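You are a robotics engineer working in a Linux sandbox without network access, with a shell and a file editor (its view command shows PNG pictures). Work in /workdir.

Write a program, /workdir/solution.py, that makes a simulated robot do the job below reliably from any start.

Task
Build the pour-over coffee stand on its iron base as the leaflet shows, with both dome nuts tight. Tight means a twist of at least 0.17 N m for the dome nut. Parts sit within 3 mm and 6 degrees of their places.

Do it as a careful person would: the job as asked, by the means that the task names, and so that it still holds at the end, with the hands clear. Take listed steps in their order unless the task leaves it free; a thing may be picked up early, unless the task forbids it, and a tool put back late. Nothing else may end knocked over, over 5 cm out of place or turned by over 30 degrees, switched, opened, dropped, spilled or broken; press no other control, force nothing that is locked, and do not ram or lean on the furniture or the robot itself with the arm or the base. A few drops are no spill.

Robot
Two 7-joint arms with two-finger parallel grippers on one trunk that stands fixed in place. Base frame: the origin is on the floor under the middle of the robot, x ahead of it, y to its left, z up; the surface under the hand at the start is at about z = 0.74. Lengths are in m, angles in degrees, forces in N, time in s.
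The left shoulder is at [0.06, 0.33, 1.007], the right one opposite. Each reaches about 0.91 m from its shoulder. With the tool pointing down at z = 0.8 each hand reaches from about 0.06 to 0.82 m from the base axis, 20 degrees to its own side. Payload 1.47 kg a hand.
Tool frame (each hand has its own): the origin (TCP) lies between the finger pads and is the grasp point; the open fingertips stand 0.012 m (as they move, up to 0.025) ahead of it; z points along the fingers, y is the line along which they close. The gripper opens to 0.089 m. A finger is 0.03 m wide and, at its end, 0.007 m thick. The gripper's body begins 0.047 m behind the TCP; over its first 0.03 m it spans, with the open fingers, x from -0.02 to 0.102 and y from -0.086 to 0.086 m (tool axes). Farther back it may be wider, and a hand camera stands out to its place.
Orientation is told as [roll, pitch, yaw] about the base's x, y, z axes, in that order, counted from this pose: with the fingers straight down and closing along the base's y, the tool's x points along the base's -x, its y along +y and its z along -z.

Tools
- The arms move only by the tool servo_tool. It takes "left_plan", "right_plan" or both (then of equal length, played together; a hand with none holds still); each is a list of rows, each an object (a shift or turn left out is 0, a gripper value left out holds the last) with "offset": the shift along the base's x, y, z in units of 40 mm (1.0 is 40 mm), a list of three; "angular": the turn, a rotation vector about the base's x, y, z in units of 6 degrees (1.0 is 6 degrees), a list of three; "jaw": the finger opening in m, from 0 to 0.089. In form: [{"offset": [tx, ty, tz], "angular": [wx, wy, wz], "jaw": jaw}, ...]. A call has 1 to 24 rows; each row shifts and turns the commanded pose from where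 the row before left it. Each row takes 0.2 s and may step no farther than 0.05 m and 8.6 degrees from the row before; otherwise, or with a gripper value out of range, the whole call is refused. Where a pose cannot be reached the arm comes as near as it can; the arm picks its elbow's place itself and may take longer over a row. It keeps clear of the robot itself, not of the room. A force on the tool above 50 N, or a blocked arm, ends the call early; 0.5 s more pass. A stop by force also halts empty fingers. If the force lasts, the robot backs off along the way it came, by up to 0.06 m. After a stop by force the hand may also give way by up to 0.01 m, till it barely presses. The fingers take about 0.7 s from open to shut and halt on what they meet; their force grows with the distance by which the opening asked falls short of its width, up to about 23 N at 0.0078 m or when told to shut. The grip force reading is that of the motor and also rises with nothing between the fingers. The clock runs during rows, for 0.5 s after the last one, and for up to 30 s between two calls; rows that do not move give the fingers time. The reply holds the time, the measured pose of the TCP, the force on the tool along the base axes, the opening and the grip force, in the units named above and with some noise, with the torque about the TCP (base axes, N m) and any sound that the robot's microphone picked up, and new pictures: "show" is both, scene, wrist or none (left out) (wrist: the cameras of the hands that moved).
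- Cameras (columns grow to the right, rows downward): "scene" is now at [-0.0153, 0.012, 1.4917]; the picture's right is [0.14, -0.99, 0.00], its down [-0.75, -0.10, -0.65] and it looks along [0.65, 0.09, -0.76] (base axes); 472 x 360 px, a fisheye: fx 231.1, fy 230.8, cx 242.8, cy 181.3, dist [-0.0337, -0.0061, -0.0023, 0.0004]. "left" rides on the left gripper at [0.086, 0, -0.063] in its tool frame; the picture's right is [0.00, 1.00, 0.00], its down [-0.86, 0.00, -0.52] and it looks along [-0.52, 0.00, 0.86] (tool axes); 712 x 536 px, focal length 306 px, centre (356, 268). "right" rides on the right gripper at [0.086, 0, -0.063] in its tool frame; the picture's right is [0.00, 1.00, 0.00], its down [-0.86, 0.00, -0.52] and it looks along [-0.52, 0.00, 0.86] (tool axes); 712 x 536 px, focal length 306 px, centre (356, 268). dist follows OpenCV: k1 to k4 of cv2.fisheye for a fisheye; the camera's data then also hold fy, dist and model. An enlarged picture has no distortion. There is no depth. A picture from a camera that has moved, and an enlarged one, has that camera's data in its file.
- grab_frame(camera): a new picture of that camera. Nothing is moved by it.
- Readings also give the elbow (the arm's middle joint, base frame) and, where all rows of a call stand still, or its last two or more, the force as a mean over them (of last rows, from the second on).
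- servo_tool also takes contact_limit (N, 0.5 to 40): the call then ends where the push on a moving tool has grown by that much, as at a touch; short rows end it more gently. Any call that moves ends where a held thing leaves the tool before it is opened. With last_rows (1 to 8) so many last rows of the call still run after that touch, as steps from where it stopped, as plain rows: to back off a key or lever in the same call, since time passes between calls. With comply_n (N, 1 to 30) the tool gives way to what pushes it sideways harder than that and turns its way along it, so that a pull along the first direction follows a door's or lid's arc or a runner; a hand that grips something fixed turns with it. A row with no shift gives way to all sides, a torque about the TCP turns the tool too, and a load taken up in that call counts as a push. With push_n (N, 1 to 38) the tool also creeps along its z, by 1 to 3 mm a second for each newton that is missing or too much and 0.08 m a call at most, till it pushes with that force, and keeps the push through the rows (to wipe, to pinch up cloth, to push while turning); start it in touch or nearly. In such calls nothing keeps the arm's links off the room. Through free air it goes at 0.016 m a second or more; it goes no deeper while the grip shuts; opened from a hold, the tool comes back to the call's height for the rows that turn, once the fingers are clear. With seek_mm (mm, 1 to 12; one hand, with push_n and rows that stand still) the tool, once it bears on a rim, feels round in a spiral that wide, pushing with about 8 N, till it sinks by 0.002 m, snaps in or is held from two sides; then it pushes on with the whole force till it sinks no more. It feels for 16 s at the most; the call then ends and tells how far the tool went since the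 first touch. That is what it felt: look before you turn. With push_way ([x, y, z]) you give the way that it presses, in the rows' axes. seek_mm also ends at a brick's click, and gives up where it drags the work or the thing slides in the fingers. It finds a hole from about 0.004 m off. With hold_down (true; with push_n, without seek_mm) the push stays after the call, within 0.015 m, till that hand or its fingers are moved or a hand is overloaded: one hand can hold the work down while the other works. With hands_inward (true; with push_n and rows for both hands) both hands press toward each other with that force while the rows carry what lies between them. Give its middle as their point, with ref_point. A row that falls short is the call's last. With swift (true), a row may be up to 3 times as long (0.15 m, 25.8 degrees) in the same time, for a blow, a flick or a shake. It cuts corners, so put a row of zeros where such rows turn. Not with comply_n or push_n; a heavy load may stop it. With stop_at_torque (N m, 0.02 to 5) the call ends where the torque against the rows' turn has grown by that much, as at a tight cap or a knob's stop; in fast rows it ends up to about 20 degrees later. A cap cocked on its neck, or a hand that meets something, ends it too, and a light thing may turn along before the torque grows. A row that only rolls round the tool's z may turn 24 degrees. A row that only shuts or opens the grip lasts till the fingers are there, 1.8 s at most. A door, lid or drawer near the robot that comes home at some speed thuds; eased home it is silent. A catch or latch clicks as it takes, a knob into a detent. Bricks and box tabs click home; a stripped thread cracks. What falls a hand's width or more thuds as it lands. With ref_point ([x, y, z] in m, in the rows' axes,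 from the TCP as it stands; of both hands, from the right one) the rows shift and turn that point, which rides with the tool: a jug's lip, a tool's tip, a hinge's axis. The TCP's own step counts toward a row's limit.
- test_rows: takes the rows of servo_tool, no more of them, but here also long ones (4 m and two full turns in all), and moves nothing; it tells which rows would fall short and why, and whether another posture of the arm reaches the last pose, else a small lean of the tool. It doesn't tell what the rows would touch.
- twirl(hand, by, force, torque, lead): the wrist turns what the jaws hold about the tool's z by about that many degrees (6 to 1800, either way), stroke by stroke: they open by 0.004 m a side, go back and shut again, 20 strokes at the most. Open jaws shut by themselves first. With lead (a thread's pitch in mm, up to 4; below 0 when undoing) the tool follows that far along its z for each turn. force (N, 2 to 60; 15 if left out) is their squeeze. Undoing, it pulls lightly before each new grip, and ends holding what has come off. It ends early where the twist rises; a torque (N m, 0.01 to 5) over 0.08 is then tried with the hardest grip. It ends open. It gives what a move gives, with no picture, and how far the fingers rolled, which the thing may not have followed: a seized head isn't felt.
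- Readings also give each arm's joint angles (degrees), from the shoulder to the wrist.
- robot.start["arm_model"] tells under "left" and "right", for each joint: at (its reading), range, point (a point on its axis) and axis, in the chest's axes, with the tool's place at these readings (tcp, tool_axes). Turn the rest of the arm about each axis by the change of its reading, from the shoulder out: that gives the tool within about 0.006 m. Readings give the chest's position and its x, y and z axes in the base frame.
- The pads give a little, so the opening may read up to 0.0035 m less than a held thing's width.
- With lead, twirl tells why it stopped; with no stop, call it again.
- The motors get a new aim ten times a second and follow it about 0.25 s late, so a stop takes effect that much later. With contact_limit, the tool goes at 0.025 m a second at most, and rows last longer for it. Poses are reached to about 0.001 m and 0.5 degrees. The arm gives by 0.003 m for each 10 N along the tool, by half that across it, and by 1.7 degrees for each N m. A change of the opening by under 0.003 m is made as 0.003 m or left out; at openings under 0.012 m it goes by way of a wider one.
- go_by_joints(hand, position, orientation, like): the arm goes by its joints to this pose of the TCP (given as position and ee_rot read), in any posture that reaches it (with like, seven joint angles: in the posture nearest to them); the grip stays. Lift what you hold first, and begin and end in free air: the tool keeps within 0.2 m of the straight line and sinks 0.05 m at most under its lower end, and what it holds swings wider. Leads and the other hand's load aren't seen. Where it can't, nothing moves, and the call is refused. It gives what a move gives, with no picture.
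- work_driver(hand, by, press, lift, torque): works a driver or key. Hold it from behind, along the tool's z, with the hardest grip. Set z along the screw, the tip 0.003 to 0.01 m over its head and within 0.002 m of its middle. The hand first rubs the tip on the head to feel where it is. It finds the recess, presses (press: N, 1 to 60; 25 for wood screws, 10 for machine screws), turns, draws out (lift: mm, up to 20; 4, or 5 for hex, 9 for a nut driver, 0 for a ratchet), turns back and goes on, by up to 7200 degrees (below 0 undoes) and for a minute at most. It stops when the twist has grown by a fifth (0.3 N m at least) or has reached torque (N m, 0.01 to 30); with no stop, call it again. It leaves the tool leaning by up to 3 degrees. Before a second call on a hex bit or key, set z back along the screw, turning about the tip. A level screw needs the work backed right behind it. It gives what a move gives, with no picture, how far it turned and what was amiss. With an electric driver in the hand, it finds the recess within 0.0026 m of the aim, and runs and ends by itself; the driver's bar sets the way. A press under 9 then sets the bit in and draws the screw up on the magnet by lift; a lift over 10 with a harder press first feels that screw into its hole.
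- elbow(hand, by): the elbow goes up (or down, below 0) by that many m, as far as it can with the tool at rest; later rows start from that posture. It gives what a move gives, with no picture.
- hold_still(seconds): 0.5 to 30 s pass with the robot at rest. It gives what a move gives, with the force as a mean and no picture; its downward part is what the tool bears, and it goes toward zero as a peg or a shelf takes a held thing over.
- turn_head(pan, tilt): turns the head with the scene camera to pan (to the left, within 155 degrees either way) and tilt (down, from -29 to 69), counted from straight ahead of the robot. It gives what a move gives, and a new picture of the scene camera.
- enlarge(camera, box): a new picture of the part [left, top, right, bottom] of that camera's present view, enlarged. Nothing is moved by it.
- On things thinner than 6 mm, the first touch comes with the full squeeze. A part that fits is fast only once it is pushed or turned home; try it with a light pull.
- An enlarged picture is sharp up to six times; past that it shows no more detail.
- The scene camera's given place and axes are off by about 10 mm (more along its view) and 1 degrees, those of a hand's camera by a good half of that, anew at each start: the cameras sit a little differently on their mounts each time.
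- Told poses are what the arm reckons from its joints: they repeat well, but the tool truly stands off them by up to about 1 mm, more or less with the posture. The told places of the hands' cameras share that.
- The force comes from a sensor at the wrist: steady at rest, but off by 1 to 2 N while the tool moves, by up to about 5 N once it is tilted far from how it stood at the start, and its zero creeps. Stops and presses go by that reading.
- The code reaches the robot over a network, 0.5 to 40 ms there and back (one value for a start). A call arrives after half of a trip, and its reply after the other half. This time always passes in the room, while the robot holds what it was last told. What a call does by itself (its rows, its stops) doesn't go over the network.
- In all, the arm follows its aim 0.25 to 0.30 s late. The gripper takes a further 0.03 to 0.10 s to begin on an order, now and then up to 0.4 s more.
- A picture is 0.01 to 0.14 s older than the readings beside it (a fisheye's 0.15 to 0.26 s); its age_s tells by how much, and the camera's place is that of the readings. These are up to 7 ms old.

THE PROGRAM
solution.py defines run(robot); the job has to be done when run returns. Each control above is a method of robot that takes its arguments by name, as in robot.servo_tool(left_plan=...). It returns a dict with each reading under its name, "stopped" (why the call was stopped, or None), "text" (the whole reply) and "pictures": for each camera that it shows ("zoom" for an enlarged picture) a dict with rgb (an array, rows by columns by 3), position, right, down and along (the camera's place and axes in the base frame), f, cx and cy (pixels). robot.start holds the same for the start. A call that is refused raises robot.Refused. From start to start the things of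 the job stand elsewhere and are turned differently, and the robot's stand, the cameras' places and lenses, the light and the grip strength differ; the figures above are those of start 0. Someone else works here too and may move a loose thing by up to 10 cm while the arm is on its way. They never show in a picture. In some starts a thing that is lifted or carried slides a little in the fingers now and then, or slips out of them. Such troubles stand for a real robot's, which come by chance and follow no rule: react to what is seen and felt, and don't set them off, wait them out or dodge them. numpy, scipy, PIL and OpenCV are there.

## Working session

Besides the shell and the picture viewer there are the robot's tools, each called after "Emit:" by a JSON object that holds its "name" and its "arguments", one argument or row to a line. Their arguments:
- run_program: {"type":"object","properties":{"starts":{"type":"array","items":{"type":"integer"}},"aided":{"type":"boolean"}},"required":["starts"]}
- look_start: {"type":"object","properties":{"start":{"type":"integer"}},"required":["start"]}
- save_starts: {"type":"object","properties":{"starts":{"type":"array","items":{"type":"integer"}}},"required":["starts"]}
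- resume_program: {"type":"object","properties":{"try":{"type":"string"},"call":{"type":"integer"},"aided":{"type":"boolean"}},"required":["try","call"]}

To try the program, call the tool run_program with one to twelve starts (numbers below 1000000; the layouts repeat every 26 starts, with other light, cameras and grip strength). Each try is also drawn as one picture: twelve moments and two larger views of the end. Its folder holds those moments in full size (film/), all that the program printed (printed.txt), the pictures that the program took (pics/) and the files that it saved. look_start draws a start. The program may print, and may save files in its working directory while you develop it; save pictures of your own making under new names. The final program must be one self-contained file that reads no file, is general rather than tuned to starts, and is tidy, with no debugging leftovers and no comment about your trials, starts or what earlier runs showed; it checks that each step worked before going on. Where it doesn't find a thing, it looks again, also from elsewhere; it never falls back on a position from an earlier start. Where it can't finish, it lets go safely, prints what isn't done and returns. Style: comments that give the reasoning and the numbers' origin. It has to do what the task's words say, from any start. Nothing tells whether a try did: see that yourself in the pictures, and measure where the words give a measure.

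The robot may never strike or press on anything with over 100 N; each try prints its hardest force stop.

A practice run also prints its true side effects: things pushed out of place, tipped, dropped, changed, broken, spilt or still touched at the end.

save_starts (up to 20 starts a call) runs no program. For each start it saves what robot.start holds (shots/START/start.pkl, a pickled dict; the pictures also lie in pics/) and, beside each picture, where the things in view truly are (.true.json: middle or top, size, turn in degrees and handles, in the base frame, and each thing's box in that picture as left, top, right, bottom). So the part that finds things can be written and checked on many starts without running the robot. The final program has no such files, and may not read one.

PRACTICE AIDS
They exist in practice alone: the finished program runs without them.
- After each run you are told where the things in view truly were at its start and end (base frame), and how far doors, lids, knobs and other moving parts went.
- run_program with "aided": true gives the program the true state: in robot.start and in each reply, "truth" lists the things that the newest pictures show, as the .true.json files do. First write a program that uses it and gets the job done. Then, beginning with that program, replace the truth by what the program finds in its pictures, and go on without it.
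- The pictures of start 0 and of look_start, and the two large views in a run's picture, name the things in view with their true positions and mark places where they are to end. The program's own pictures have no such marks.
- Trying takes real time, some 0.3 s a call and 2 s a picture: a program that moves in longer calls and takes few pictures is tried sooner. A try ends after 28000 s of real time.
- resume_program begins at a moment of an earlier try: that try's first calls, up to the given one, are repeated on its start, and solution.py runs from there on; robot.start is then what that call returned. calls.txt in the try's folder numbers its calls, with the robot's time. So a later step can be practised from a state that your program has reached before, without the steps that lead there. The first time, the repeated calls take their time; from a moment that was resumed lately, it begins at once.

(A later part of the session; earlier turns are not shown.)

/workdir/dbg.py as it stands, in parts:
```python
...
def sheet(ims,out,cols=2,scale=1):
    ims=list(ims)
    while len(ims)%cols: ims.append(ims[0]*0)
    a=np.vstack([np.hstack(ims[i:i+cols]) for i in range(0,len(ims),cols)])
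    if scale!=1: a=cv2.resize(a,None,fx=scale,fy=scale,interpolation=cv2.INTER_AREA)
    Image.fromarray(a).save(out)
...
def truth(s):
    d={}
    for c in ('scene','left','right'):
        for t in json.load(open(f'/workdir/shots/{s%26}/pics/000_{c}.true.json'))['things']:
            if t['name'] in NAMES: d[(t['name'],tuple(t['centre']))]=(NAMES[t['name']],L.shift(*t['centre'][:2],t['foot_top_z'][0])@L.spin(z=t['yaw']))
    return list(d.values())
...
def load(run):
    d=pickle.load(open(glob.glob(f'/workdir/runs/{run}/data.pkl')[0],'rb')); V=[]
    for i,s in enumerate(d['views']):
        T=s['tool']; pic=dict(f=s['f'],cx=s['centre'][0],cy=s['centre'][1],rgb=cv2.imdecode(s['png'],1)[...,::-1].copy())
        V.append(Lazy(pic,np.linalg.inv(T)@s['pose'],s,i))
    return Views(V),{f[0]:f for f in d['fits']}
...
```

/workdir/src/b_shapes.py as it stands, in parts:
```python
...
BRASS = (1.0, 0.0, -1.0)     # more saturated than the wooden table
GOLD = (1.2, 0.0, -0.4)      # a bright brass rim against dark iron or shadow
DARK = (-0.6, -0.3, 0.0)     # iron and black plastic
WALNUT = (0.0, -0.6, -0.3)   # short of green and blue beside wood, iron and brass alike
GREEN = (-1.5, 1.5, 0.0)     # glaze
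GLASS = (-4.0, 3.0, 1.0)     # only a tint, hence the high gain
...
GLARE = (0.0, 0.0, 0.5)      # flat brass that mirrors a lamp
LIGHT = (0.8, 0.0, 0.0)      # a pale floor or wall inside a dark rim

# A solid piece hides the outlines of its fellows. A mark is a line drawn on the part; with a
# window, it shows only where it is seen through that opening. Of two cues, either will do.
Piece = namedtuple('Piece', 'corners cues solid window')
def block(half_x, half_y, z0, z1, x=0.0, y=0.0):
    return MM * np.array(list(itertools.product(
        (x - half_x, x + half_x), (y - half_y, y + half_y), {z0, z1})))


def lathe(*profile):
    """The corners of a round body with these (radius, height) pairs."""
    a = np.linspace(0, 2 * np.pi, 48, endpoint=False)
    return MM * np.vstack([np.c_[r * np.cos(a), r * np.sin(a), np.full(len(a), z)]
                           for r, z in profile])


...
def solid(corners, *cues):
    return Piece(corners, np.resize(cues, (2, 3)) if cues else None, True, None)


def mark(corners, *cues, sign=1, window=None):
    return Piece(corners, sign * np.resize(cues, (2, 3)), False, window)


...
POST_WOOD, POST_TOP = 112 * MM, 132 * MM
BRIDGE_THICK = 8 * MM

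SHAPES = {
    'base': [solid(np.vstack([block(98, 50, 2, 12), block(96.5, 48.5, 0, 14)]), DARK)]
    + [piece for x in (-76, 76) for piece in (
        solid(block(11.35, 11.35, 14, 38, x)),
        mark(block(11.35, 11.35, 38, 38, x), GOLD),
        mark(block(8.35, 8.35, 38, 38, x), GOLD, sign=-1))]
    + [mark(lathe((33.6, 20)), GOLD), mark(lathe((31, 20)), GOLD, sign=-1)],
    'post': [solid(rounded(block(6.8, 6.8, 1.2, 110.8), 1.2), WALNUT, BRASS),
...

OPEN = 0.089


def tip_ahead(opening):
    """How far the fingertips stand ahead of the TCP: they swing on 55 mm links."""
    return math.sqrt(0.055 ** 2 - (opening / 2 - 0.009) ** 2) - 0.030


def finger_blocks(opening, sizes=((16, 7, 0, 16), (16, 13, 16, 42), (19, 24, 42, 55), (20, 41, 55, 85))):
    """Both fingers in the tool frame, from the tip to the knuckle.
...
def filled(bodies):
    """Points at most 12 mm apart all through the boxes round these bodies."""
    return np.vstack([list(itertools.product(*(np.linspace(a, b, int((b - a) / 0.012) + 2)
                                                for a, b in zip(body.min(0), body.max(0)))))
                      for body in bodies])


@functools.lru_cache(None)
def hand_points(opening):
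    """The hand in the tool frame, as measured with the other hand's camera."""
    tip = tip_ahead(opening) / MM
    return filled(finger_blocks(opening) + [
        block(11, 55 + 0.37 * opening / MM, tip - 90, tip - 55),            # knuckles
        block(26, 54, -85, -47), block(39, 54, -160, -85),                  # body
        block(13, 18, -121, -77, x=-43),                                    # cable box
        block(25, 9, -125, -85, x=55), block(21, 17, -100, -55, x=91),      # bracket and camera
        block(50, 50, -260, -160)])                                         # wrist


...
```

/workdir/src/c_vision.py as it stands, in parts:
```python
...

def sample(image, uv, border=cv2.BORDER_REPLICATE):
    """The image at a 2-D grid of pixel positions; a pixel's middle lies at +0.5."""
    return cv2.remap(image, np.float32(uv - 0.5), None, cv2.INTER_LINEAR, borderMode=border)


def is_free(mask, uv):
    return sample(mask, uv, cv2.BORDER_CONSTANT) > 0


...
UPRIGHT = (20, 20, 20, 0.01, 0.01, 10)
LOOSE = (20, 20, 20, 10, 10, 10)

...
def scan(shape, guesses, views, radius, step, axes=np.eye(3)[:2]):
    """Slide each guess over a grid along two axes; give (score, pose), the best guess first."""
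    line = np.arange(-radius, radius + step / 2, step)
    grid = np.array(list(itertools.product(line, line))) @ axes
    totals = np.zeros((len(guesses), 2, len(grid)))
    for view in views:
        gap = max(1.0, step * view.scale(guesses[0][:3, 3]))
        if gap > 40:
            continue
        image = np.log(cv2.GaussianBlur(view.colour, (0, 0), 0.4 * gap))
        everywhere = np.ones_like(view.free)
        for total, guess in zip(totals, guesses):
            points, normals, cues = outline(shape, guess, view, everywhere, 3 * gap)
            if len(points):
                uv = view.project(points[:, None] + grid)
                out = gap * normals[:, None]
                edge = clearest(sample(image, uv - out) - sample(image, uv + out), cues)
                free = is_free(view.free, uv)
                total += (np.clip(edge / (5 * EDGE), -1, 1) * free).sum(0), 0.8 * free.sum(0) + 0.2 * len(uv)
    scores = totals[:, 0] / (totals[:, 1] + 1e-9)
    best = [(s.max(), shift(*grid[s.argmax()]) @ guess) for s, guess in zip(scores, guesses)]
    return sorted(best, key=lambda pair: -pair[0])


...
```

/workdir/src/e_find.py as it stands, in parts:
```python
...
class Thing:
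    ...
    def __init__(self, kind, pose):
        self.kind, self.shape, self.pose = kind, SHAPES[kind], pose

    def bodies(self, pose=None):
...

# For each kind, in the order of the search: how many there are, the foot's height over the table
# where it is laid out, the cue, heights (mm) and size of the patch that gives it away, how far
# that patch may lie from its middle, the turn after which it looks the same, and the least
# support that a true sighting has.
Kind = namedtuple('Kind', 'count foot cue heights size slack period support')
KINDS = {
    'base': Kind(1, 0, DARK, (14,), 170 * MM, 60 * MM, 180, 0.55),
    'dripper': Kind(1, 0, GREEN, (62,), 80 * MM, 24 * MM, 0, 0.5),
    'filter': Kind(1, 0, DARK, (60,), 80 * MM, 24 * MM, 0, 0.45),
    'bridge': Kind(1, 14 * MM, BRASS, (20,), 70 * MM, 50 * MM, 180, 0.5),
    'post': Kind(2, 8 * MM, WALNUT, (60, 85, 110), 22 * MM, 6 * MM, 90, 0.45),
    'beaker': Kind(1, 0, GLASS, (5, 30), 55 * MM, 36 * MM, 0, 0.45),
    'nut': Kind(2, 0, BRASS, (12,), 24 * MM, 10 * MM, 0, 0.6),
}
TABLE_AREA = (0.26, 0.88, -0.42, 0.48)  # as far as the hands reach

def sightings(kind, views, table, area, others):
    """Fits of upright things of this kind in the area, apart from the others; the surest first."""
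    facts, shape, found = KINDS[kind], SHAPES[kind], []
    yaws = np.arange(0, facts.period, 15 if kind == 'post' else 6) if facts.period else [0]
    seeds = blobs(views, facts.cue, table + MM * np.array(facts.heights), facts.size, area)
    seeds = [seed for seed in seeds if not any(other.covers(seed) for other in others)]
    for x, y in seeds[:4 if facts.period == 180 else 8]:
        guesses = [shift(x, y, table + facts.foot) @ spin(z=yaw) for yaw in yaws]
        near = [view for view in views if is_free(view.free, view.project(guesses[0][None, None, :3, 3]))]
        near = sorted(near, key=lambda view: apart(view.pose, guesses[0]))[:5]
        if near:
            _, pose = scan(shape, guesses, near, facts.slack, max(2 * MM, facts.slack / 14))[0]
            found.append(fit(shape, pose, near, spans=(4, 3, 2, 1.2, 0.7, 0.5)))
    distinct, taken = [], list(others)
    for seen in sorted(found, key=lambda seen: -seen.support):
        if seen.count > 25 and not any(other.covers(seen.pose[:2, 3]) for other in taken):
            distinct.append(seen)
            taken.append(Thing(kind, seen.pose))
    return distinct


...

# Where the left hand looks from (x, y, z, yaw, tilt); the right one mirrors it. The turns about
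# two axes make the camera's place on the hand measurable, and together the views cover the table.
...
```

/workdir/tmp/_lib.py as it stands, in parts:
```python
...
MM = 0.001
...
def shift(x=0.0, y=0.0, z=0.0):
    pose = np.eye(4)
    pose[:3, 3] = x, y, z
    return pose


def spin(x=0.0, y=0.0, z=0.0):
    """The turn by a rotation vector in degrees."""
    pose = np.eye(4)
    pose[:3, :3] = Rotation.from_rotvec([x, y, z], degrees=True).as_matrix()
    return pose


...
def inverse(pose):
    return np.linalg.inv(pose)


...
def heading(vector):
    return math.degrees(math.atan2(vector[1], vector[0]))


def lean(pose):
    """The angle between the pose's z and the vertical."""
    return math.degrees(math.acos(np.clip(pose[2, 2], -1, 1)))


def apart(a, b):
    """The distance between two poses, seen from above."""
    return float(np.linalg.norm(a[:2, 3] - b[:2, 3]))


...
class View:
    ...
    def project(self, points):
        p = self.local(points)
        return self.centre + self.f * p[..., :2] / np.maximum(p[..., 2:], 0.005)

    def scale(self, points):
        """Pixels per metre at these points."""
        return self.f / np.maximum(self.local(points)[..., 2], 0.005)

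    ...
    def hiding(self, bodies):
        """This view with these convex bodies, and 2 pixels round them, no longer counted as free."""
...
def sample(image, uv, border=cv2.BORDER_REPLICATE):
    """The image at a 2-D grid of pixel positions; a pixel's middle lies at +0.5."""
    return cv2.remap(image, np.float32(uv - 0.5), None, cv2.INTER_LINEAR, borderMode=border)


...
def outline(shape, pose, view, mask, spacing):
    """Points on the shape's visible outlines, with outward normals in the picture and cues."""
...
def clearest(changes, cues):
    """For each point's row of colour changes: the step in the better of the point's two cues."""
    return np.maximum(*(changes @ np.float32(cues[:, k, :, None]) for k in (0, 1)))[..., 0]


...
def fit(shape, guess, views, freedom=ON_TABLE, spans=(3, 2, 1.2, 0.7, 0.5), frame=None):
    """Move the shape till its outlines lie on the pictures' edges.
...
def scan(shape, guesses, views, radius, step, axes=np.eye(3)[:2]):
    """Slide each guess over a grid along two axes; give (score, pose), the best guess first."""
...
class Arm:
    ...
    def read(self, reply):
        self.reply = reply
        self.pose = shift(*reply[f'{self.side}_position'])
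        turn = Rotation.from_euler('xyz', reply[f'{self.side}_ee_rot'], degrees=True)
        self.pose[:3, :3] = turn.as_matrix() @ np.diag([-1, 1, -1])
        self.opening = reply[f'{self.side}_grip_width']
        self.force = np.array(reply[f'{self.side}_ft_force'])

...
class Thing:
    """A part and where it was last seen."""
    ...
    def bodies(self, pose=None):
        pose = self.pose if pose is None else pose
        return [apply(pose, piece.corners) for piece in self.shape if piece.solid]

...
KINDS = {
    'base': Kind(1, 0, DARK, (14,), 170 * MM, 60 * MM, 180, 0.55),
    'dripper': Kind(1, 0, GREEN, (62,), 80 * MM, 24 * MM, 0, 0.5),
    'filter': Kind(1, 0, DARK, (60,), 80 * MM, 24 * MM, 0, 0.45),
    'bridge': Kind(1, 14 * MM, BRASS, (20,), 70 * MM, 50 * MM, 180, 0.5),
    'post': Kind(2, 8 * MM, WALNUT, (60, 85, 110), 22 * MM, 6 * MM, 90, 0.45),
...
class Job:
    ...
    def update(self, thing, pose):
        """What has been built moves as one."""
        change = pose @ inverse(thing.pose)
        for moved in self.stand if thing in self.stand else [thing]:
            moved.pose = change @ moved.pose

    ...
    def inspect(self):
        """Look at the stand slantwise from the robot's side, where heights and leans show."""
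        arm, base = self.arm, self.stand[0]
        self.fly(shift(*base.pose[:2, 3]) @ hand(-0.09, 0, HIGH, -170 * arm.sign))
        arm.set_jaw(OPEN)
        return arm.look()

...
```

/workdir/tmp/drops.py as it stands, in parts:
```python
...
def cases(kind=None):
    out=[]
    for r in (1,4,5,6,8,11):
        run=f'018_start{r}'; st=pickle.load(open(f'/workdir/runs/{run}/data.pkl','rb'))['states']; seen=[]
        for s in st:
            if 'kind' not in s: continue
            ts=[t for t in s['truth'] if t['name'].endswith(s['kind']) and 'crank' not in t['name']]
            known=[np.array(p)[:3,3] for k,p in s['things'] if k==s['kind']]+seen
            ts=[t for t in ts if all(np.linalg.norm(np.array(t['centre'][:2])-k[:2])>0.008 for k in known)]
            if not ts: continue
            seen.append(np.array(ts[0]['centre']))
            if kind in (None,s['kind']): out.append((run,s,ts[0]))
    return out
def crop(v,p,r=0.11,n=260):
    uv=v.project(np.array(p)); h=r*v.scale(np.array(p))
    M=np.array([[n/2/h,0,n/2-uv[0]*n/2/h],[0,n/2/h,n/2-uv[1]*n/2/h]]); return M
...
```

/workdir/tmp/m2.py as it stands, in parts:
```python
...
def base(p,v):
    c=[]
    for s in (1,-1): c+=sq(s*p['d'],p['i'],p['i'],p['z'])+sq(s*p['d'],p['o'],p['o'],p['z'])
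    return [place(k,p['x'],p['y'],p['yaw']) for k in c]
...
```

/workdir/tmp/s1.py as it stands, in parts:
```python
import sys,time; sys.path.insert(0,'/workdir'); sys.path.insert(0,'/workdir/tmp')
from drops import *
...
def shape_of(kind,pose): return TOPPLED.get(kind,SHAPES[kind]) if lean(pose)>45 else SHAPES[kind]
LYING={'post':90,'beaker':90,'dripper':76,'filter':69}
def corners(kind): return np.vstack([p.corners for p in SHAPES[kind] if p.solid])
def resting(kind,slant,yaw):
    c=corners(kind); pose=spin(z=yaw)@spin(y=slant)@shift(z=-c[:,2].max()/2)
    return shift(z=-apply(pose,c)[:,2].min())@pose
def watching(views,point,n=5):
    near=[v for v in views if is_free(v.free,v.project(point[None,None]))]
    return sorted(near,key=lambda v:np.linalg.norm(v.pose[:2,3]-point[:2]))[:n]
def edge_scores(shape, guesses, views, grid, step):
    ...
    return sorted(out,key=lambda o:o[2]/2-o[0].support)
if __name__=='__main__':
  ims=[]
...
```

```bash
cd /workdir && cat > tmp/s2.py <<'E'
import sys,time; sys.path.insert(0,'/workdir'); sys.path.insert(0,'/workdir/tmp')
from s1 import *
import s1
def scan2(shape, guesses, views, before, radius, step):
    line = np.arange(-radius, radius + step / 2, step)
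    grid = np.array(list(itertools.product(line, line))) @ np.eye(3)[:2]
    scores=s1.edge_scores(shape,guesses,views,grid,step)
    if before: scores-=np.maximum(s1.edge_scores(shape,guesses,before,grid,step),0)/2
    best = [(s.max(), shift(*grid[s.argmax()]) @ guess) for s, guess in zip(scores, guesses)]
    return sorted(best, key=lambda pair: -pair[0])
import inspect
exec(inspect.getsource(s1.edge_scores).replace('+ 1e-9','+ 12'),vars(s1))
SUB=len(sys.argv)>2
def search(kind,views,table,area,old):
    rough=[]; T=0.12; step=3*MM if kind=='nut' else 5*MM
    groups=[[resting(kind,0,yaw) for yaw in (range(0,KINDS[kind].period,15) or [0])]]
    if kind in LYING: groups.append([resting(kind,LYING[kind],yaw) for yaw in range(0,360,10)])
    for x,y in itertools.product(np.arange(area[0]+T/2,area[1]+T/2,T),np.arange(area[2]+T/2,area[3]+T/2,T)):
        near=watching(views,np.array([x,y,table]))
        if len(near)<2: continue
        for poses in groups:
            guesses=[shift(x,y,table+z)@p for z in (2*MM,20*MM) for p in poses]
            rough+=scan2(shape_of(kind,poses[0]),guesses,near,watching(old,np.array([x,y,table])) if SUB else [],T/2,step)[:3]
    rough.sort(key=lambda p:-p[0]); out=[]; mid=shift(z=corners(kind)[:,2].max()/2)
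    for rank,(sc,pose) in enumerate(rough[:30]):
        shape=shape_of(kind,pose); m=pose@mid; near=watching(views,m[:3,3])
        if not near: continue
        vs=[shift(z=z*MM)@m@spin(x=a,y=b)@inverse(mid) for z in (-10,0,10) for a in (-6,0,6) for b in (-12,0,12)]
        sc2,p2=scan(shape,vs,near,12*MM,3*MM)[0]
        f=fit(shape,p2,near,(20,20,20,15,15,15),spans=(5,4,3,2,1.2,0.7,0.5),frame=shift(*(p2@mid)[:3,3]))
        b=fit(shape,f.pose,watching(old,m[:3,3]),(1,1,1,1,1,1),spans=(1.2,0.7,0.5)).support
        out.append((f.support*f.count/(f.count+30)-b/2,f,sc,rank,b))
    return sorted(out,key=lambda o:-o[0])
if __name__=='__main__':
  ims=[]
  for r in sys.argv[1].split(','):
   extra=[]; V,_=dbg.load('018_start'+r)
   for run,s,t in cases():
    if run!='018_start'+r: continue
    kind=s['kind']; things=[Thing(k,np.array(p)) for k,p in s['things'][:s['np']]]+extra
    views=[V[i].hiding([b for th in things if th.kind!='base' for b in th.bodies()]) for i in s['ids']]
    table=s['arms'][s['arm']]['table']; t0=time.time(); a=s['area']
    res=search(kind,views,table,(0.3,a[1],a[2]-0.08,a[3]+0.08),V[2:7] if s['arm']==0 else V[9:14])
    def err(f): return np.round(((f.pose@shift(z=corners(kind)[:,2].max()/2))[:3,3]-t['centre'])*1e3).astype(int)
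    good=[q for q in res if abs(err(q[1])).max()<6]; bad=[q for q in res if abs(err(q[1])).max()>=6]
    show=lambda q:'M %.2f rough %.2f #%d old %.2f n %d %s lean %.0f'%(q[0],q[2],q[3],q[4],q[1].count,err(q[1]),lean(q[1].pose))
    print('OK ' if good and good[0] is res[0] else 'BAD',r,kind,'%.0fs'%(time.time()-t0),show(good[0])+' first#%d'%min(q[3] for q in good) if good else None,'|',show(bad[0]) if bad else '',flush=True)
    extra.append(Thing(kind,good[0][1].pose if good else shift(*t['centre'])@shift(z=-0.03)))
E
(python3 tmp/s2.py 1,4,5 > tmp/o1.txt 2>&1 & python3 tmp/s2.py 6,8,11 > tmp/o2.txt 2>&1; wait); cat tmp/o1.txt tmp/o2.txt | sort -k3,3 -s
```

```text
BAD 1 beaker 12s None | M 0.36 rough 0.38 #24 old 0.19 n 247 [31 -5 25] lean 17
OK  4 beaker 21s M 0.54 rough 0.63 #0 old 0.21 n 962 [ 0  0 -1] lean 95 first#0 | M 0.40 rough 0.52 #9 old 0.07 n 567 [-378  -18   -2] lean 104
OK  5 beaker 18s M 0.77 rough 0.51 #3 old 0.16 n 996 [0 1 0] lean 2 first#3 | M 0.27 rough 0.47 #10 old 0.28 n 939 [  38 -142   -5] lean 78
BAD 6 beaker 14s None | M 0.44 rough 0.41 #24 old 0.10 n 223 [-12  16  -8] lean 77
OK  8 beaker 16s M 0.59 rough 0.57 #1 old 0.11 n 1114 [ 0  0 -1] lean 89 first#0 | M 0.31 rough 0.48 #6 old 0.14 n 1218 [ 0 -7  7] lean 18
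OK  11 beaker 19s M 0.68 rough 0.66 #1 old 0.07 n 805 [-2  1 -2] lean 87 first#0 | M 0.29 rough 0.51 #3 old 0.51 n 406 [ 213 -357  -11] lean 77
OK  1 bridge 5s M 0.77 rough 0.71 #1 old 0.22 n 554 [ 1 -2 -1] lean 17 first#0 | M 0.40 rough 0.36 #14 old 0.24 n 540 [  2  13 -12] lean 19
OK  4 bridge 5s M 0.89 rough 0.64 #1 old 0.08 n 456 [-1  0 -1] lean 17 first#0 | M 0.33 rough 0.62 #2 old 0.62 n 528 [70 39  4] lean 4
OK  5 bridge 6s M 0.76 rough 0.44 #9 old 0.28 n 394 [0 0 0] lean 0 first#1 | M 0.29 rough 0.42 #17 old 0.58 n 711 [133 -18  -1] lean 4
OK  6 bridge 6s M 0.89 rough 0.57 #0 old 0.09 n 606 [-1 -1  0] lean 13 first#0 | M 0.34 rough 0.39 #12 old 0.10 n 643 [ 7  7 17] lean 17
OK  8 bridge 6s M 0.86 rough 0.51 #2 old 0.09 n 653 [ 0  0 -1] lean 10 first#0 | M 0.27 rough 0.37 #8 old 0.15 n 547 [17 51 -8] lean 12
OK  11 bridge 7s M 0.85 rough 0.67 #1 old 0.15 n 628 [-1  0  1] lean 15 first#0 | M 0.29 rough 0.50 #3 old 0.56 n 723 [72  5  6] lean 4
OK  1 dripper 10s M 0.79 rough 0.65 #2 old 0.01 n 494 [ 0 -3 -2] lean 77 first#0 | M 0.28 rough 0.32 #3 old 0.03 n 1005 [  6 -12 -17] lean 12
OK  4 dripper 10s M 0.79 rough 0.79 #0 old 0.01 n 311 [ 0  0 -2] lean 77 first#0 | M 0.38 rough 0.40 #4 old 0.00 n 195 [-12  32 -15] lean 66
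OK  5 dripper 11s M 0.90 rough 0.28 #9 old 0.03 n 660 [0 0 0] lean 0 first#0 | M 0.57 rough 0.72 #1 old 0.02 n 291 [-16  -8   7] lean 59
OK  6 dripper 11s M 0.79 rough 0.66 #1 old 0.04 n 271 [-2  0 -2] lean 76 first#0 | M 0.37 rough 0.38 #4 old 0.01 n 284 [-2 14 29] lean 79
OK  8 dripper 11s M 0.75 rough 0.75 #0 old 0.11 n 197 [-3 -3 -4] lean 75 first#0 | M 0.27 rough 0.17 #25 old 0.13 n 501 [10 24 25] lean 14
OK  11 dripper 12s M 0.78 rough 0.65 #2 old 0.13 n 354 [ 1 -1 -2] lean 76 first#0 | M 0.32 rough 0.47 #5 old 0.10 n 288 [ -9 -14   7] lean 96
OK  1 filter 11s M 0.80 rough 0.44 #17 old 0.08 n 1084 [ 1 -3  0] lean 0 first#17 | M 0.33 rough 0.42 #22 old 0.15 n 953 [ -4 -10  17] lean 52
OK  4 filter 12s M 0.80 rough 0.61 #0 old 0.05 n 810 [ 0  1 -1] lean 70 first#0 | M 0.23 rough 0.51 #11 old 0.26 n 589 [184  15  -2] lean 68
BAD 5 filter 14s None | M 0.52 rough 0.37 #29 old 0.00 n 158 [ 90 451  19] lean 67
OK  6 filter 13s M 0.73 rough 0.65 #0 old 0.17 n 880 [-1  0 -1] lean 69 first#0 | M 0.38 rough 0.51 #7 old 0.17 n 877 [ -4 -11  -7] lean 71
OK  8 filter 12s M 0.73 rough 0.55 #1 old 0.04 n 980 [-1  0 -1] lean 69 first#0 | M 0.21 rough 0.53 #3 old 0.42 n 539 [121 -56  -9] lean 72
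OK  11 filter 13s M 0.85 rough 0.67 #1 old 0.04 n 850 [ 1  0 -1] lean 70 first#0 | M 0.29 rough 0.43 #17 old 0.28 n 207 [-75 450   5] lean 69
BAD 1 nut 3s M 0.28 rough 0.42 #7 old 0.86 n 112 [-1 -1  0] lean 9 first#0 | M 0.32 rough 0.61 #1 old 0.66 n 159 [  42 -114   22] lean 14
OK  1 nut 3s M 0.66 rough 0.62 #0 old 0.00 n 152 [-1  0 -2] lean 13 first#0 | M 0.28 rough 0.52 #2 old 0.71 n 145 [146 352   4] lean 3
OK  4 nut 2s M 0.66 rough 0.71 #0 old 0.20 n 97 [ 0 -1  0] lean 5 first#0 | M 0.29 rough 0.18 #25 old 0.69 n 113 [111 -30  19] lean 10
OK  4 nut 2s M 0.64 rough 0.75 #0 old 0.20 n 102 [ 0 -1  1] lean 4 first#0 | M 0.24 rough 0.31 #13 old 0.78 n 112 [  66 -104   21] lean 13
OK  5 nut 2s M 0.42 rough 0.60 #3 old 0.43 n 53 [ 1 -1  2] lean 10 first#3 | M 0.38 rough 0.71 #0 old 0.79 n 112 [ 144 -504    1] lean 8
OK  5 nut 2s M 0.72 rough 0.42 #6 old 0.00 n 78 [1 1 1] lean 2 first#1 | M 0.36 rough 0.44 #5 old 0.77 n 110 [ 157 -349    1] lean 8
OK  6 nut 2s M 0.69 rough 0.45 #6 old 0.00 n 73 [0 1 2] lean 5 first#0 | M 0.27 rough 0.43 #7 old 0.64 n 161 [ 117 -203   16] lean 9
OK  6 nut 2s M 0.73 rough 0.70 #0 old 0.00 n 99 [ 0  2 -1] lean 8 first#0 | M 0.28 rough 0.24 #21 old 0.71 n 117 [-124  -81   16] lean 12
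OK  8 nut 2s M 0.79 rough 0.79 #0 old 0.00 n 140 [1 0 1] lean 9 first#0 | M 0.28 rough 0.43 #3 old 0.70 n 133 [115 270   5] lean 3
OK  8 nut 2s M 0.52 rough 0.10 #28 old 0.14 n 48 [ 3 -4  5] lean 11 first#1 | M 0.29 rough 0.43 #5 old 0.94 n 127 [ 246 -459    3] lean 6
OK  11 nut 2s M 0.71 rough 0.57 #2 old 0.00 n 75 [1 0 0] lean 5 first#2 | M 0.29 rough 0.39 #5 old 0.00 n 26 [-67 218  20] lean 12
BAD 1 post 11s None | M 0.60 rough 0.39 #23 old 0.00 n 79 [ 55 430  42] lean 15
OK  1 post 8s M 0.87 rough 0.45 #6 old 0.00 n 537 [ 1 -2 -1] lean 79 first#6 | M 0.74 rough 0.36 #16 old 0.00 n 525 [20 -3 -5] lean 101
OK  4 post 12s M 0.81 rough 0.36 #26 old 0.02 n 225 [0 0 0] lean 104 first#26 | M 0.34 rough 0.44 #8 old 0.79 n 264 [-302  354  -12] lean 93
OK  5 post 10s M 0.77 rough 0.35 #25 old 0.07 n 591 [0 0 2] lean 89 first#25 | M 0.33 rough 0.56 #0 old 0.70 n 216 [-200  335   14] lean 90
OK  5 post 11s M 0.80 rough 0.43 #7 old 0.03 n 343 [-1  0 -1] lean 79 first#7 | M 0.65 rough 0.36 #24 old 0.01 n 334 [11 16 -5] lean 102
BAD 6 post 12s None | M 0.34 rough 0.53 #1 old 0.80 n 264 [-264  405   22] lean 90
BAD 6 post 10s None | M 0.55 rough 0.34 #24 old 0.00 n 449 [-56 -29 -32] lean 90
OK  8 post 10s M 0.82 rough 0.50 #5 old 0.00 n 525 [ 0  0 -1] lean 90 first#5 | M 0.67 rough 0.40 #8 old 0.00 n 548 [20  3 -1] lean 90
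OK  8 post 10s M 0.71 rough 0.36 #16 old 0.02 n 366 [-1  0  1] lean 76 first#9 | M 0.62 rough 0.36 #18 old 0.02 n 349 [-7  0  3] lean 77
BAD 11 post 11s None | M 0.46 rough 0.33 #27 old 0.00 n 82 [-94 367  30] lean 9
OK  11 post 12s M 0.78 rough 0.69 #1 old 0.10 n 448 [0 0 0] lean 0 first#0 | M 0.51 rough 0.33 #29 old 0.00 n 70 [-300  322  -51] lean 101
```

```bash
cd /workdir && cat > tmp/s3.py <<'E'
import sys; sys.argv=sys.argv[:1]; sys.path.insert(0,'/workdir'); sys.path.insert(0,'/workdir/tmp')
from s2 import *
run,s,t=[c for c in cases('post') if c[0]=='018_start8'][0]; V,_=dbg.load(run); views=[V[i] for i in s['ids']]
shape=TOPPLED['post']; c=t['centre']
g=shift(c[0],c[1],0.74)@resting('post',90,-169)
for v in views:
    gap=5*MM*v.scale(g[:3,3]); image=np.log(cv2.GaussianBlur(v.colour,(0,0),0.4*gap))
    p,n,cu=outline(shape,g,v,v.free,3*gap)
    if not len(p): continue
    uv=v.project(p[:,None]); d=sample(image,uv-gap*n[:,None])-sample(image,uv+gap*n[:,None])
    print(v.id,round(gap,1),np.round(clearest(d,cu)[:,0],2)); print(np.round(np.median(d[:,0],0),2))
    print(np.round(np.exp(np.median(sample(image,uv-gap*n[:,None])[:,0],0))),np.round(np.exp(np.median(sample(image,uv+gap*n[:,None])[:,0],0))))
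E
python3 tmp/s3.py
```

```text
65 4.0 [ 0.14  0.18  0.21  0.24  0.25  0.28  0.3   0.32  0.3   0.19  0.19  0.2
  0.21  0.2   0.17  0.27  0.18  0.61  0.32 -0.4 ]
[-0.43 -0.57 -0.5 ]
[83. 63. 44.] [125. 105.  79.]
66 5.6 [ 0.2   0.22  0.21  0.24  0.26  0.28  0.28  0.26  0.13  0.24  0.23  0.26
  0.27  0.3   0.31  0.29  0.29  0.11 -0.13]
[-0.26 -0.4  -0.3 ]
[108.  79.  64.] [134. 113.  85.]
67 4.1 [ 0.19  0.16  0.27  0.29  0.27  0.29  0.31  0.3   0.31  0.2   0.13  0.18
  0.18  0.17  0.21  0.23  0.22  0.16  0.55  0.56  0.05 -0.14]
[-0.35 -0.51 -0.52]
[70. 51. 37.] [102.  86.  65.]
68 4.1 [0.13 0.14 0.16 0.17 0.18 0.17 0.19 0.2  0.19 0.15 0.15 0.2  0.21 0.25
 0.24 0.23 0.21 0.54 0.77 0.   0.22]
[-0.14 -0.24 -0.15]
[113.  84.  70.] [125. 107.  83.]
69 4.4 [0.18 0.19 0.19 0.24 0.28 0.31 0.31 0.34 0.34 0.27 0.3  0.29 0.28 0.3
 0.3  0.28 0.22 0.25 0.58 0.17]
[-0.25 -0.39 -0.33]
[100.  70.  55.] [121. 103.  78.]
```

```bash
cd /workdir
python3 - <<'E'
import re
def sub(f,a,b,n=1):
    s=open(f).read(); assert s.count(a)>=1,(f,a); open(f,'w').write(s.replace(a,b) if n==0 else s.replace(a,b,n))
f='src/b_shapes.py'
sub(f,"LIGHT = (0.8, 0.0, 0.0)      # a pale floor or wall inside a dark rim\n","""LIGHT = (0.8, 0.0, 0.0)      # a pale floor or wall inside a dark rim
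RED = (3.0, -3.8, 0.8)       # walnut alone, and not the tape or a shadow
GREY = (-1.5, 0.0, 1.5)      # steel mesh, less saturated than the table
""")
sub(f,"    + [mark(lathe((33.6, 20)), GOLD), mark(lathe((31, 20)), GOLD, sign=-1)],","    + [solid(lathe((33.6, 14), (33.6, 20))), mark(lathe((33.6, 20)), GOLD), mark(lathe((31, 20)), GOLD, sign=-1)],")
sub(f,"\nOPEN = 0.089\n","""# A part that has fallen over shows its side, and may lie against any background.
TOPPLED = {
    'post': [solid(SHAPES['post'][0].corners, RED), *SHAPES['post'][1:]],
    'dripper': [solid(piece.corners, GREEN) for piece in SHAPES['dripper'] if piece.solid],
    'filter': [solid(SHAPES['filter'][0].corners, GREY, DARK), SHAPES['filter'][1]],
}


def shape_at(kind, pose):
    return TOPPLED[kind] if kind in TOPPLED and lean(pose) > 45 else SHAPES[kind]


OPEN = 0.089
""")
sub(f,'''def hand_points(opening):
    """The hand in the tool frame, as measured with the other hand's camera."""
    tip = tip_ahead(opening) / MM
    return filled(finger_blocks(opening) + [
        block(11, 55 + 0.37 * opening / MM, tip - 90, tip - 55),            # knuckles
        block(26, 54, -85, -47), block(39, 54, -160, -85),                  # body
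        block(13, 18, -121, -77, x=-43),                                    # cable box
        block(25, 9, -125, -85, x=55), block(21, 17, -100, -55, x=91),      # bracket and camera
        block(50, 50, -260, -160)])                                         # wrist
''','''def hand_points(opening, width):
    """The hand in the tool frame, open and shut on this width, as measured with the other hand's camera."""
    tip = tip_ahead(opening) / MM
    body = filled(finger_blocks(opening) + finger_blocks(width)[::4] + [
        block(11, 55 + 0.37 * opening / MM, tip - 90, tip - 55),            # knuckles
        block(26, 54, -85, -47), block(39, 54, -160, -85),                  # body
        block(13, 18, -121, -77, x=-43),                                    # cable box
        block(25, 9, -125, -85, x=55), block(21, 17, -100, -55, x=91),      # bracket and camera
        block(50, 50, -260, -160)])                                         # wrist
    # The last bend of the arm may stand out to any side.
    return np.vstack([body, lathe((85, -205), (115, -215), (120, -250), (110, -290))])
''')
f='src/c_vision.py'
sub(f,"    scores = totals[:, 0] / (totals[:, 1] + 1e-9)\n","    scores = totals[:, 0] / (totals[:, 1] + 12)  # a handful of points proves little\n")
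sub(f,"def sample(image,",'''def watching(views, points):
    """The five views that show most of these points, the nearest first."""
    shown = {view: is_free(view.free, view.project(points[None])).mean() for view in views}
    ranked = sorted(views, key=lambda view: np.linalg.norm(view.pose[:2, 3] - points.mean(0)[:2]) - 0.3 * shown[view])
    return [view for view in ranked if shown[view] > 0.3][:5]


def sample(image,''')
f='src/e_find.py'
sub(f,'''        self.kind, self.shape, self.pose = kind, SHAPES[kind], pose
''','''        self.kind, self.pose = kind, pose

    @property
    def shape(self):
        return shape_at(self.kind, self.pose)
''')
s=open(f).read()
a=s.index("# For each kind, in the order of the search"); b=s.index("TABLE_AREA =")
s=s[:a]+'''# For each kind, in the order of the search: how many there are, the foot's height over the table
# where it is laid out, the cue, heights (mm) and size of the patch that gives it away, how far
# that patch may lie from its middle, the turn after which it looks the same, the least support
# that a true sighting has, and its lean when it lies on its side (the flat ones don't).
Kind = namedtuple('Kind', 'count foot cue heights size slack period support lying')
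KINDS = {
    'base': Kind(1, 0, DARK, (14,), 170 * MM, 60 * MM, 180, 0.55, None),
    'dripper': Kind(1, 0, GREEN, (62,), 80 * MM, 24 * MM, 0, 0.5, 76),
    'filter': Kind(1, 0, DARK, (60,), 80 * MM, 24 * MM, 0, 0.45, 69.5),
    'bridge': Kind(1, 14 * MM, BRASS, (20,), 70 * MM, 50 * MM, 180, 0.5, None),
    'post': Kind(2, 8 * MM, WALNUT, (60, 85, 110), 22 * MM, 6 * MM, 90, 0.45, 90),
    'beaker': Kind(1, 0, GLASS, (5, 30), 55 * MM, 36 * MM, 0, 0.45, 90),
    'nut': Kind(2, 0, BRASS, (12,), 24 * MM, 10 * MM, 0, 0.6, None),
}
'''+s[b:]
s=s.replace('''        near = [view for view in views if is_free(view.free, view.project(guesses[0][None, None, :3, 3]))]
        near = sorted(near, key=lambda view: apart(view.pose, guesses[0]))[:5]
''','''        near = watching(views, guesses[0][None, :3, 3])
''')
s=s.replace('''# Where the left hand looks from''','''def middle(kind):
    """From a part's origin to half way up its axis."""
    return shift(z=Thing(kind, shift()).corners()[:, 2].max() / 2)


def lying(kind, step):
    """The part's poses on its side, with its middle over the origin, for headings this far apart."""
    if KINDS[kind].lying is None:
        return []
    pose = spin(y=KINDS[kind].lying) @ inverse(middle(kind))
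    return [shift(z=-Thing(kind, pose).corners()[:, 2].min()) @ spin(z=yaw) @ pose for yaw in range(0, 360, step)]


def likely_poses(part, views, table, area):
    """Slide the part over the area tile by tile, standing and lying, on the table and on the base."""
    period, tile, found = KINDS[part.kind].period, 0.12, []
    standing = [spin(z=heading(part.pose[:3, 0]) + yaw) for yaw in np.arange(-period / 2, period / 2 + 1, 15)]
    for x, y in itertools.product(*(np.arange(low, high, tile) + tile / 2 for low, high in (area[:2], area[2:]))):
        near = watching(views, filled([block(45, 45, 0, 0)]) + [x, y, table])
        for poses in filter(None, (standing, lying(part.kind, 10))):
            guesses = [shift(x, y, table + z) @ pose for z in (2 * MM, 20 * MM) for pose in poses]
            step = (3 if part.kind == 'nut' else 5) * MM
            found += scan(shape_at(part.kind, poses[0]), guesses, near, tile / 2, step)[:3]
    return [pose for _, pose in sorted(found, key=lambda pair: -pair[0])[:30]]


def try_pose(kind, guess, views, first_views):
    """(merit, pose) for a part that rests about like the guess, perhaps aslant on something.

    What the first survey shows at that pose too is not the part, but a look-alike.
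    """
    shape, half, corners = shape_at(kind, guess), middle(kind), Thing(kind, guess).corners()
    near = watching(views, corners)
    guesses = [shift(z=z * MM) @ guess @ half @ spin(x, y) @ inverse(half)
               for x, y, z in itertools.product((-7, 0, 7), (-12, 0, 12), (-10, 0, 10))]
    _, pose = scan(shape, guesses, near, 21 * MM, 3 * MM)[0]
    seen = fit(shape, pose, near, LOOSE, (5, 4, 3, 2, 1.2, 0.7, 0.5), shift(*(pose @ half)[:3, 3]))
    if lean(seen.pose) < 25:
        level = shift(*(seen.pose @ half)[:3, 3]) @ spin(z=heading(seen.pose[:3, 0])) @ inverse(half)
        level = fit(shape, level, near, UPRIGHT)
        seen = level if level.support > seen.support - 0.08 else seen
    before = fit(shape, seen.pose, watching(first_views, corners), (1,) * 6, (1.2, 0.7, 0.5))
    # One full view gives about a point for each millimetre of the part's length.
    few = 0.6 * np.ptp(corners, axis=0).max() / MM
    now, then = (found.support * found.count / (found.count + few) for found in (seen, before))
    return now - then / 2, seen.pose


def search(part, hints, views, first_views, table, area):
    """(merit, pose) for a part that was moved or has fallen: near one of the hints, or anywhere."""
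    def best(guesses):
        return max((try_pose(part.kind, guess, views, first_views) for guess in guesses), key=lambda pair: pair[0])

    merit, pose = best(hints + likely_poses(part, views, table, area))
    if lean(pose) > 45 and KINDS[part.kind].lying == 90:
        # Post and beaker look much the same end for end.
        half = middle(part.kind)
        return best([pose, pose @ half @ spin(y=180) @ inverse(half)])
    return merit, pose


# Where the left hand looks from''')
open(f,'w').write(s)
sub('src/c_vision.py',"LOOSE = (20, 20, 20, 10, 10, 10)","LOOSE = (20, 20, 20, 15, 15, 15)")
E
cat > tmp/s4.py <<'E'
import sys,time,pickle; sys.path.insert(0,'/workdir'); sys.path.insert(0,'/workdir/tmp')
from drops import *
globals().update({k:v for k,v in vars(L).items() if not k.startswith('__')})
for r in sys.argv[1].split(','):
   extra=[]; V,_=dbg.load('018_start'+r); first=None; out=[]
   for run,s,t in cases():
    if run!='018_start'+r: continue
    kind=s['kind']; things=[Thing(k,np.array(p)) for k,p in s['things'][:s['np']]]
    if first is None: first=[v.hiding([b for k,p in dbg.truth(int(r)) if k!='base' for b in Thing(k,p).bodies()]) for v in V[:14]]
    things+=extra
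    views=[V[i].hiding([b for th in things if th.kind!='base' for b in th.bodies()]) for i in s['ids']]
    table=s['arms'][s['arm']]['table']; t0=time.time(); a=s['area']
    m,pose=search(Thing(kind,spin(z=90)),[],views,first,table,(0.3,a[1],a[2]-0.08,a[3]+0.08))
    err=np.round(((pose@middle(kind))[:3,3]-t['centre'])*1e3).astype(int); ok=abs(err).max()<6
    print('OK ' if ok else 'BAD',r,kind,'%.0fs M %.2f'%(time.time()-t0,m),err,'lean %.0f'%lean(pose),flush=True)
    extra.append(Thing(kind,pose if ok else shift(*t['centre'])@shift(z=-0.03))); out.append((s,pose if ok else None))
   pickle.dump(out,open(f'tmp/found{r}.pkl','wb'))
E
(python3 tmp/s4.py 1,4,5 > tmp/o1.txt 2>&1 & python3 tmp/s4.py 6,8,11 > tmp/o2.txt 2>&1; wait); cat tmp/o1.txt tmp/o2.txt | sort -k3,3 -s
```

```text
OK  1 beaker 18s M 0.53 [ 0  0 -3] lean 90
OK  4 beaker 25s M 0.53 [ 0  0 -1] lean 95
OK  5 beaker 20s M 0.72 [0 0 0] lean 0
OK  6 beaker 19s M 0.62 [-1  0 -1] lean 93
OK  8 beaker 21s M 0.58 [ 0  0 -1] lean 89
OK  11 beaker 22s M 0.66 [-1  1 -2] lean 88
OK  1 bridge 8s M 0.72 [ 1 -2 -1] lean 17
OK  4 bridge 8s M 0.79 [-1  0 -1] lean 17
OK  5 bridge 9s M 0.75 [0 0 0] lean 0
OK  6 bridge 9s M 0.80 [-1 -1  0] lean 13
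OK  8 bridge 8s M 0.79 [ 0  0 -1] lean 9
OK  11 bridge 9s M 0.79 [-1  0  1] lean 15
OK  1 dripper 15s M 0.75 [ 0 -3 -2] lean 77
OK  4 dripper 13s M 0.75 [ 0  0 -2] lean 77
OK  5 dripper 14s M 0.88 [0 0 0] lean 0
OK  6 dripper 15s M 0.75 [-2  0 -2] lean 76
OK  8 dripper 13s M 0.75 [-4 -3 -4] lean 74
OK  11 dripper 13s M 0.78 [ 1 -1 -2] lean 76
OK  1 filter 17s M 0.81 [ 1 -3  0] lean 0
OK  4 filter 14s M 0.79 [ 0  1 -1] lean 70
BAD 5 filter 17s M 0.32 [104 508  -2] lean 80
OK  6 filter 18s M 0.73 [-1  0 -1] lean 69
OK  8 filter 16s M 0.72 [-1  0 -1] lean 69
OK  11 filter 15s M 0.83 [ 1  0 -1] lean 70
OK  1 nut 4s M 0.81 [0 0 0] lean 0
OK  1 nut 3s M 0.76 [-1  1 -1] lean 11
OK  4 nut 3s M 0.86 [ 0 -1  1] lean 0
OK  4 nut 3s M 0.84 [ 0 -1  1] lean 0
OK  5 nut 3s M 0.76 [1 0 2] lean 0
OK  5 nut 3s M 0.84 [1 1 1] lean 0
OK  6 nut 3s M 0.83 [0 0 2] lean 0
OK  6 nut 3s M 0.76 [-1  1 -1] lean 0
OK  8 nut 3s M 0.86 [0 0 1] lean 0
OK  8 nut 3s M 0.76 [ 0 -1  2] lean 0
OK  11 nut 3s M 0.83 [1 0 0] lean 0
OK  1 post 13s M 0.67 [0 0 0] lean 90
OK  1 post 11s M 0.81 [ 1 -2 -1] lean 79
OK  4 post 13s M 0.73 [0 0 0] lean 104
OK  5 post 12s M 0.74 [0 0 2] lean 89
OK  5 post 12s M 0.75 [0 0 0] lean 78
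OK  6 post 14s M 0.76 [-1  2  0] lean 91
BAD 6 post 13s M 0.74 [-14 -16  -1] lean 90
OK  8 post 13s M 0.81 [ 0  0 -1] lean 90
BAD 8 post 12s M 0.57 [19 -1 -4] lean 104
BAD 11 post 12s M 0.26 [-121  402  -18] lean 101
OK  11 post 13s M 0.73 [0 0 0] lean 0
```

```bash
cd /workdir && cat > tmp/s5.py <<'E'
import sys,time,pickle; sys.path.insert(0,'/workdir'); sys.path.insert(0,'/workdir/tmp')
from drops import *
ims=[]
for r,k,n in (('5','filter',0),('6','post',1),('8','post',1),('11','post',0)):
    run,s,t=[c for c in cases(k) if c[0]=='018_start'+r][n]; V,_=dbg.load(run)
    for i in s['ids']:
        v=V[i]; ims.append(cv2.warpAffine(v.rgb,crop(v,t['centre'],0.09),(260,260)))
dbg.sheet(ims,'/workdir/tmp/a.png',5)
E
python3 tmp/s5.py
```

```text
(no output)
```

View /workdir/tmp/a.png

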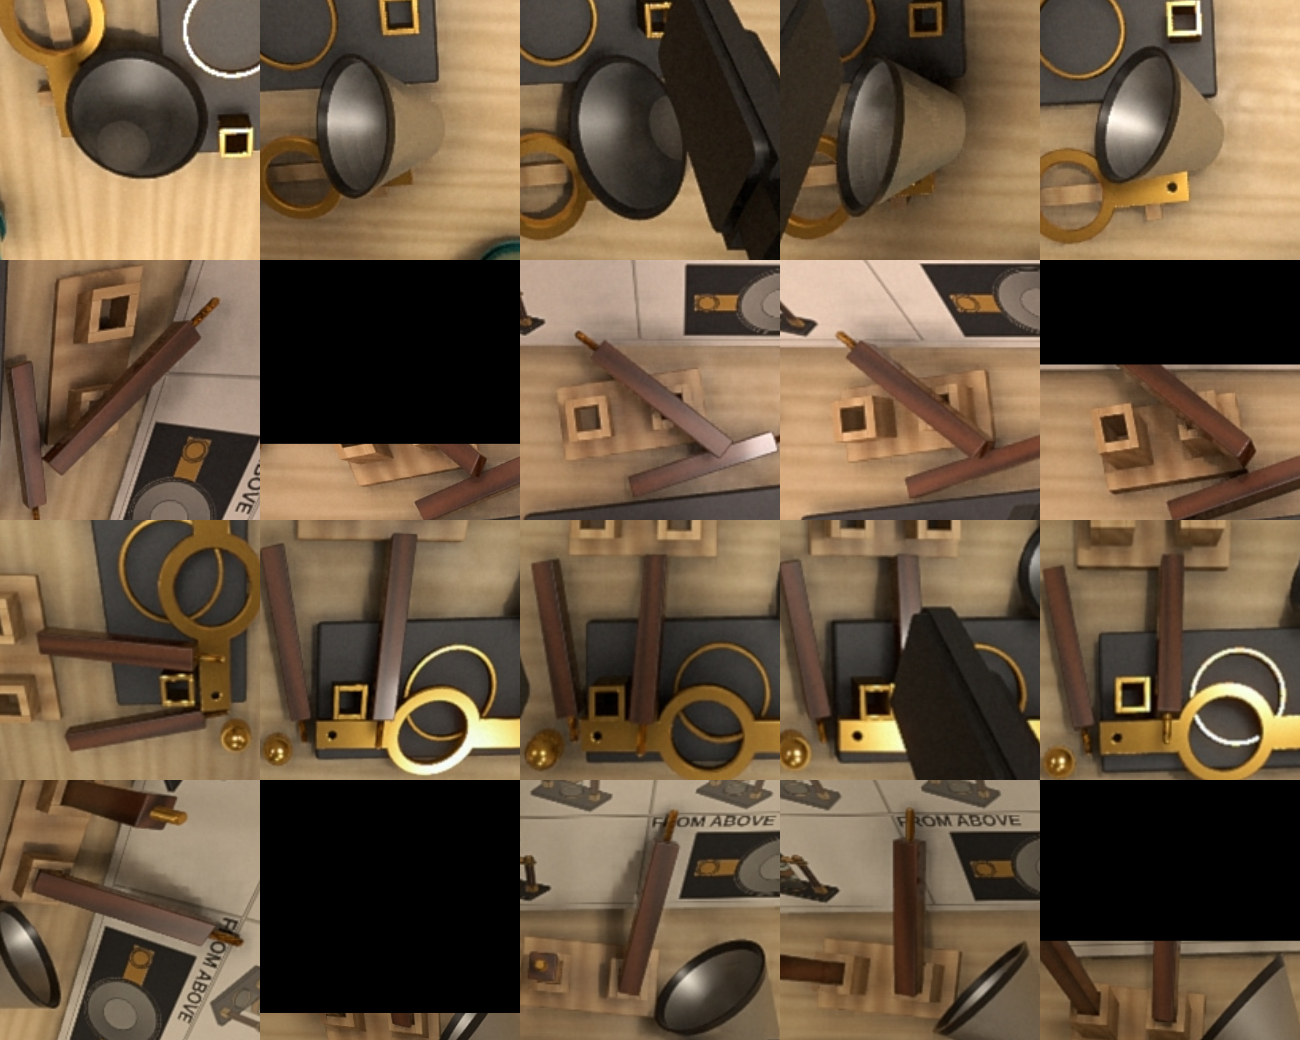

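```bash
cd /workdir && python3 - <<'E'
def sub(f,a,b,n=1):
    s=open(f).read(); assert s.count(a)>=1,(f,a); open(f,'w').write(s.replace(a,b) if n==0 else s.replace(a,b,n))
f='src/e_find.py'
sub(f,'''def lying(kind, step):
    """The part's poses on its side, with its middle over the origin, for headings this far apart."""
    if KINDS[kind].lying is None:
        return []
    pose = spin(y=KINDS[kind].lying) @ inverse(middle(kind))
''','''def lying(kind, step, propped=0):
    """The part's poses on its side, with its middle over the origin, for headings this far apart."""
    if KINDS[kind].lying is None:
        return []
    pose = spin(y=KINDS[kind].lying - propped) @ inverse(middle(kind))
''')
sub(f,"(standing, lying(part.kind, 10))):","(standing, lying(part.kind, 10), lying(part.kind, 10, 22))):")
sub(f,"found += scan(shape_at(part.kind, poses[0]), guesses, near, tile / 2, step)[:3]","found += scan(shape_at(part.kind, poses[0]), guesses, near, tile / 2, step)[:2]")
sub(f,"[:30]]","[:40]]")
sub(f,'''    merit, pose = best(hints + likely_poses(part, views, table, area))
    if lean(pose) > 45 and KINDS[part.kind].lying == 90:
        # Post and beaker look much the same end for end.
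        half = middle(part.kind)
        return best([pose, pose @ half @ spin(y=180) @ inverse(half)])
    return merit, pose
''','''    _, pose = best(hints + likely_poses(part, views, table, area))
    # On their sides, the post's wood and the beaker's glass look the same end for end.
    length = {'post': POST_WOOD, 'beaker': BEAKER_TOP}.get(part.kind)
    return best([pose] + ([pose @ shift(z=length) @ spin(y=180)] if length and lean(pose) > 45 else []))
''')
sub(f,"_, pose = scan(shape, guesses, near, 21 * MM, 3 * MM)[0]","_, pose = scan(shape, guesses, near, 12 * MM, 3 * MM)[0]")
sub('src/b_shapes.py',"BRIDGE_THICK = 8 * MM","BEAKER_TOP, BRIDGE_THICK = 92 * MM, 8 * MM")
E
(python3 tmp/s4.py 1,4,5 > tmp/o1.txt 2>&1 & python3 tmp/s4.py 6,8,11 > tmp/o2.txt 2>&1; wait); cat tmp/o1.txt tmp/o2.txt | sort -k3,3 -s | grep -v "OK.*\(nut\|bridge\|dripper\)"
```

```text
OK  1 beaker 27s M 0.53 [ 0  0 -3] lean 90
OK  4 beaker 36s M 0.53 [ 0  0 -1] lean 95
OK  5 beaker 35s M 0.72 [0 0 0] lean 0
OK  6 beaker 30s M 0.62 [-1  0 -1] lean 92
OK  8 beaker 35s M 0.58 [ 0  0 -1] lean 89
OK  11 beaker 39s M 0.67 [-2  1 -2] lean 88
OK  1 filter 23s M 0.80 [ 1 -3  0] lean 0
OK  4 filter 22s M 0.78 [ 0  1 -1] lean 70
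OK  5 filter 29s M 0.77 [1 0 0] lean 53
OK  6 filter 27s M 0.71 [-1  0 -1] lean 69
OK  8 filter 24s M 0.71 [-1  0 -1] lean 69
OK  11 filter 31s M 0.84 [ 1  0 -1] lean 70
OK  1 post 21s M 0.67 [0 0 0] lean 90
OK  1 post 17s M 0.80 [ 1 -2 -1] lean 79
OK  4 post 23s M 0.73 [0 0 0] lean 104
OK  5 post 22s M 0.73 [0 0 2] lean 89
OK  5 post 21s M 0.76 [0 0 0] lean 78
OK  6 post 22s M 0.76 [-1  2  0] lean 91
OK  6 post 20s M 0.74 [-2 -1 -1] lean 90
OK  8 post 20s M 0.81 [ 0  0 -1] lean 90
BAD 8 post 21s M 0.58 [19 -1 -4] lean 103
OK  11 post 20s M 0.75 [2 0 0] lean 62
OK  11 post 22s M 0.72 [0 0 0] lean 0
```

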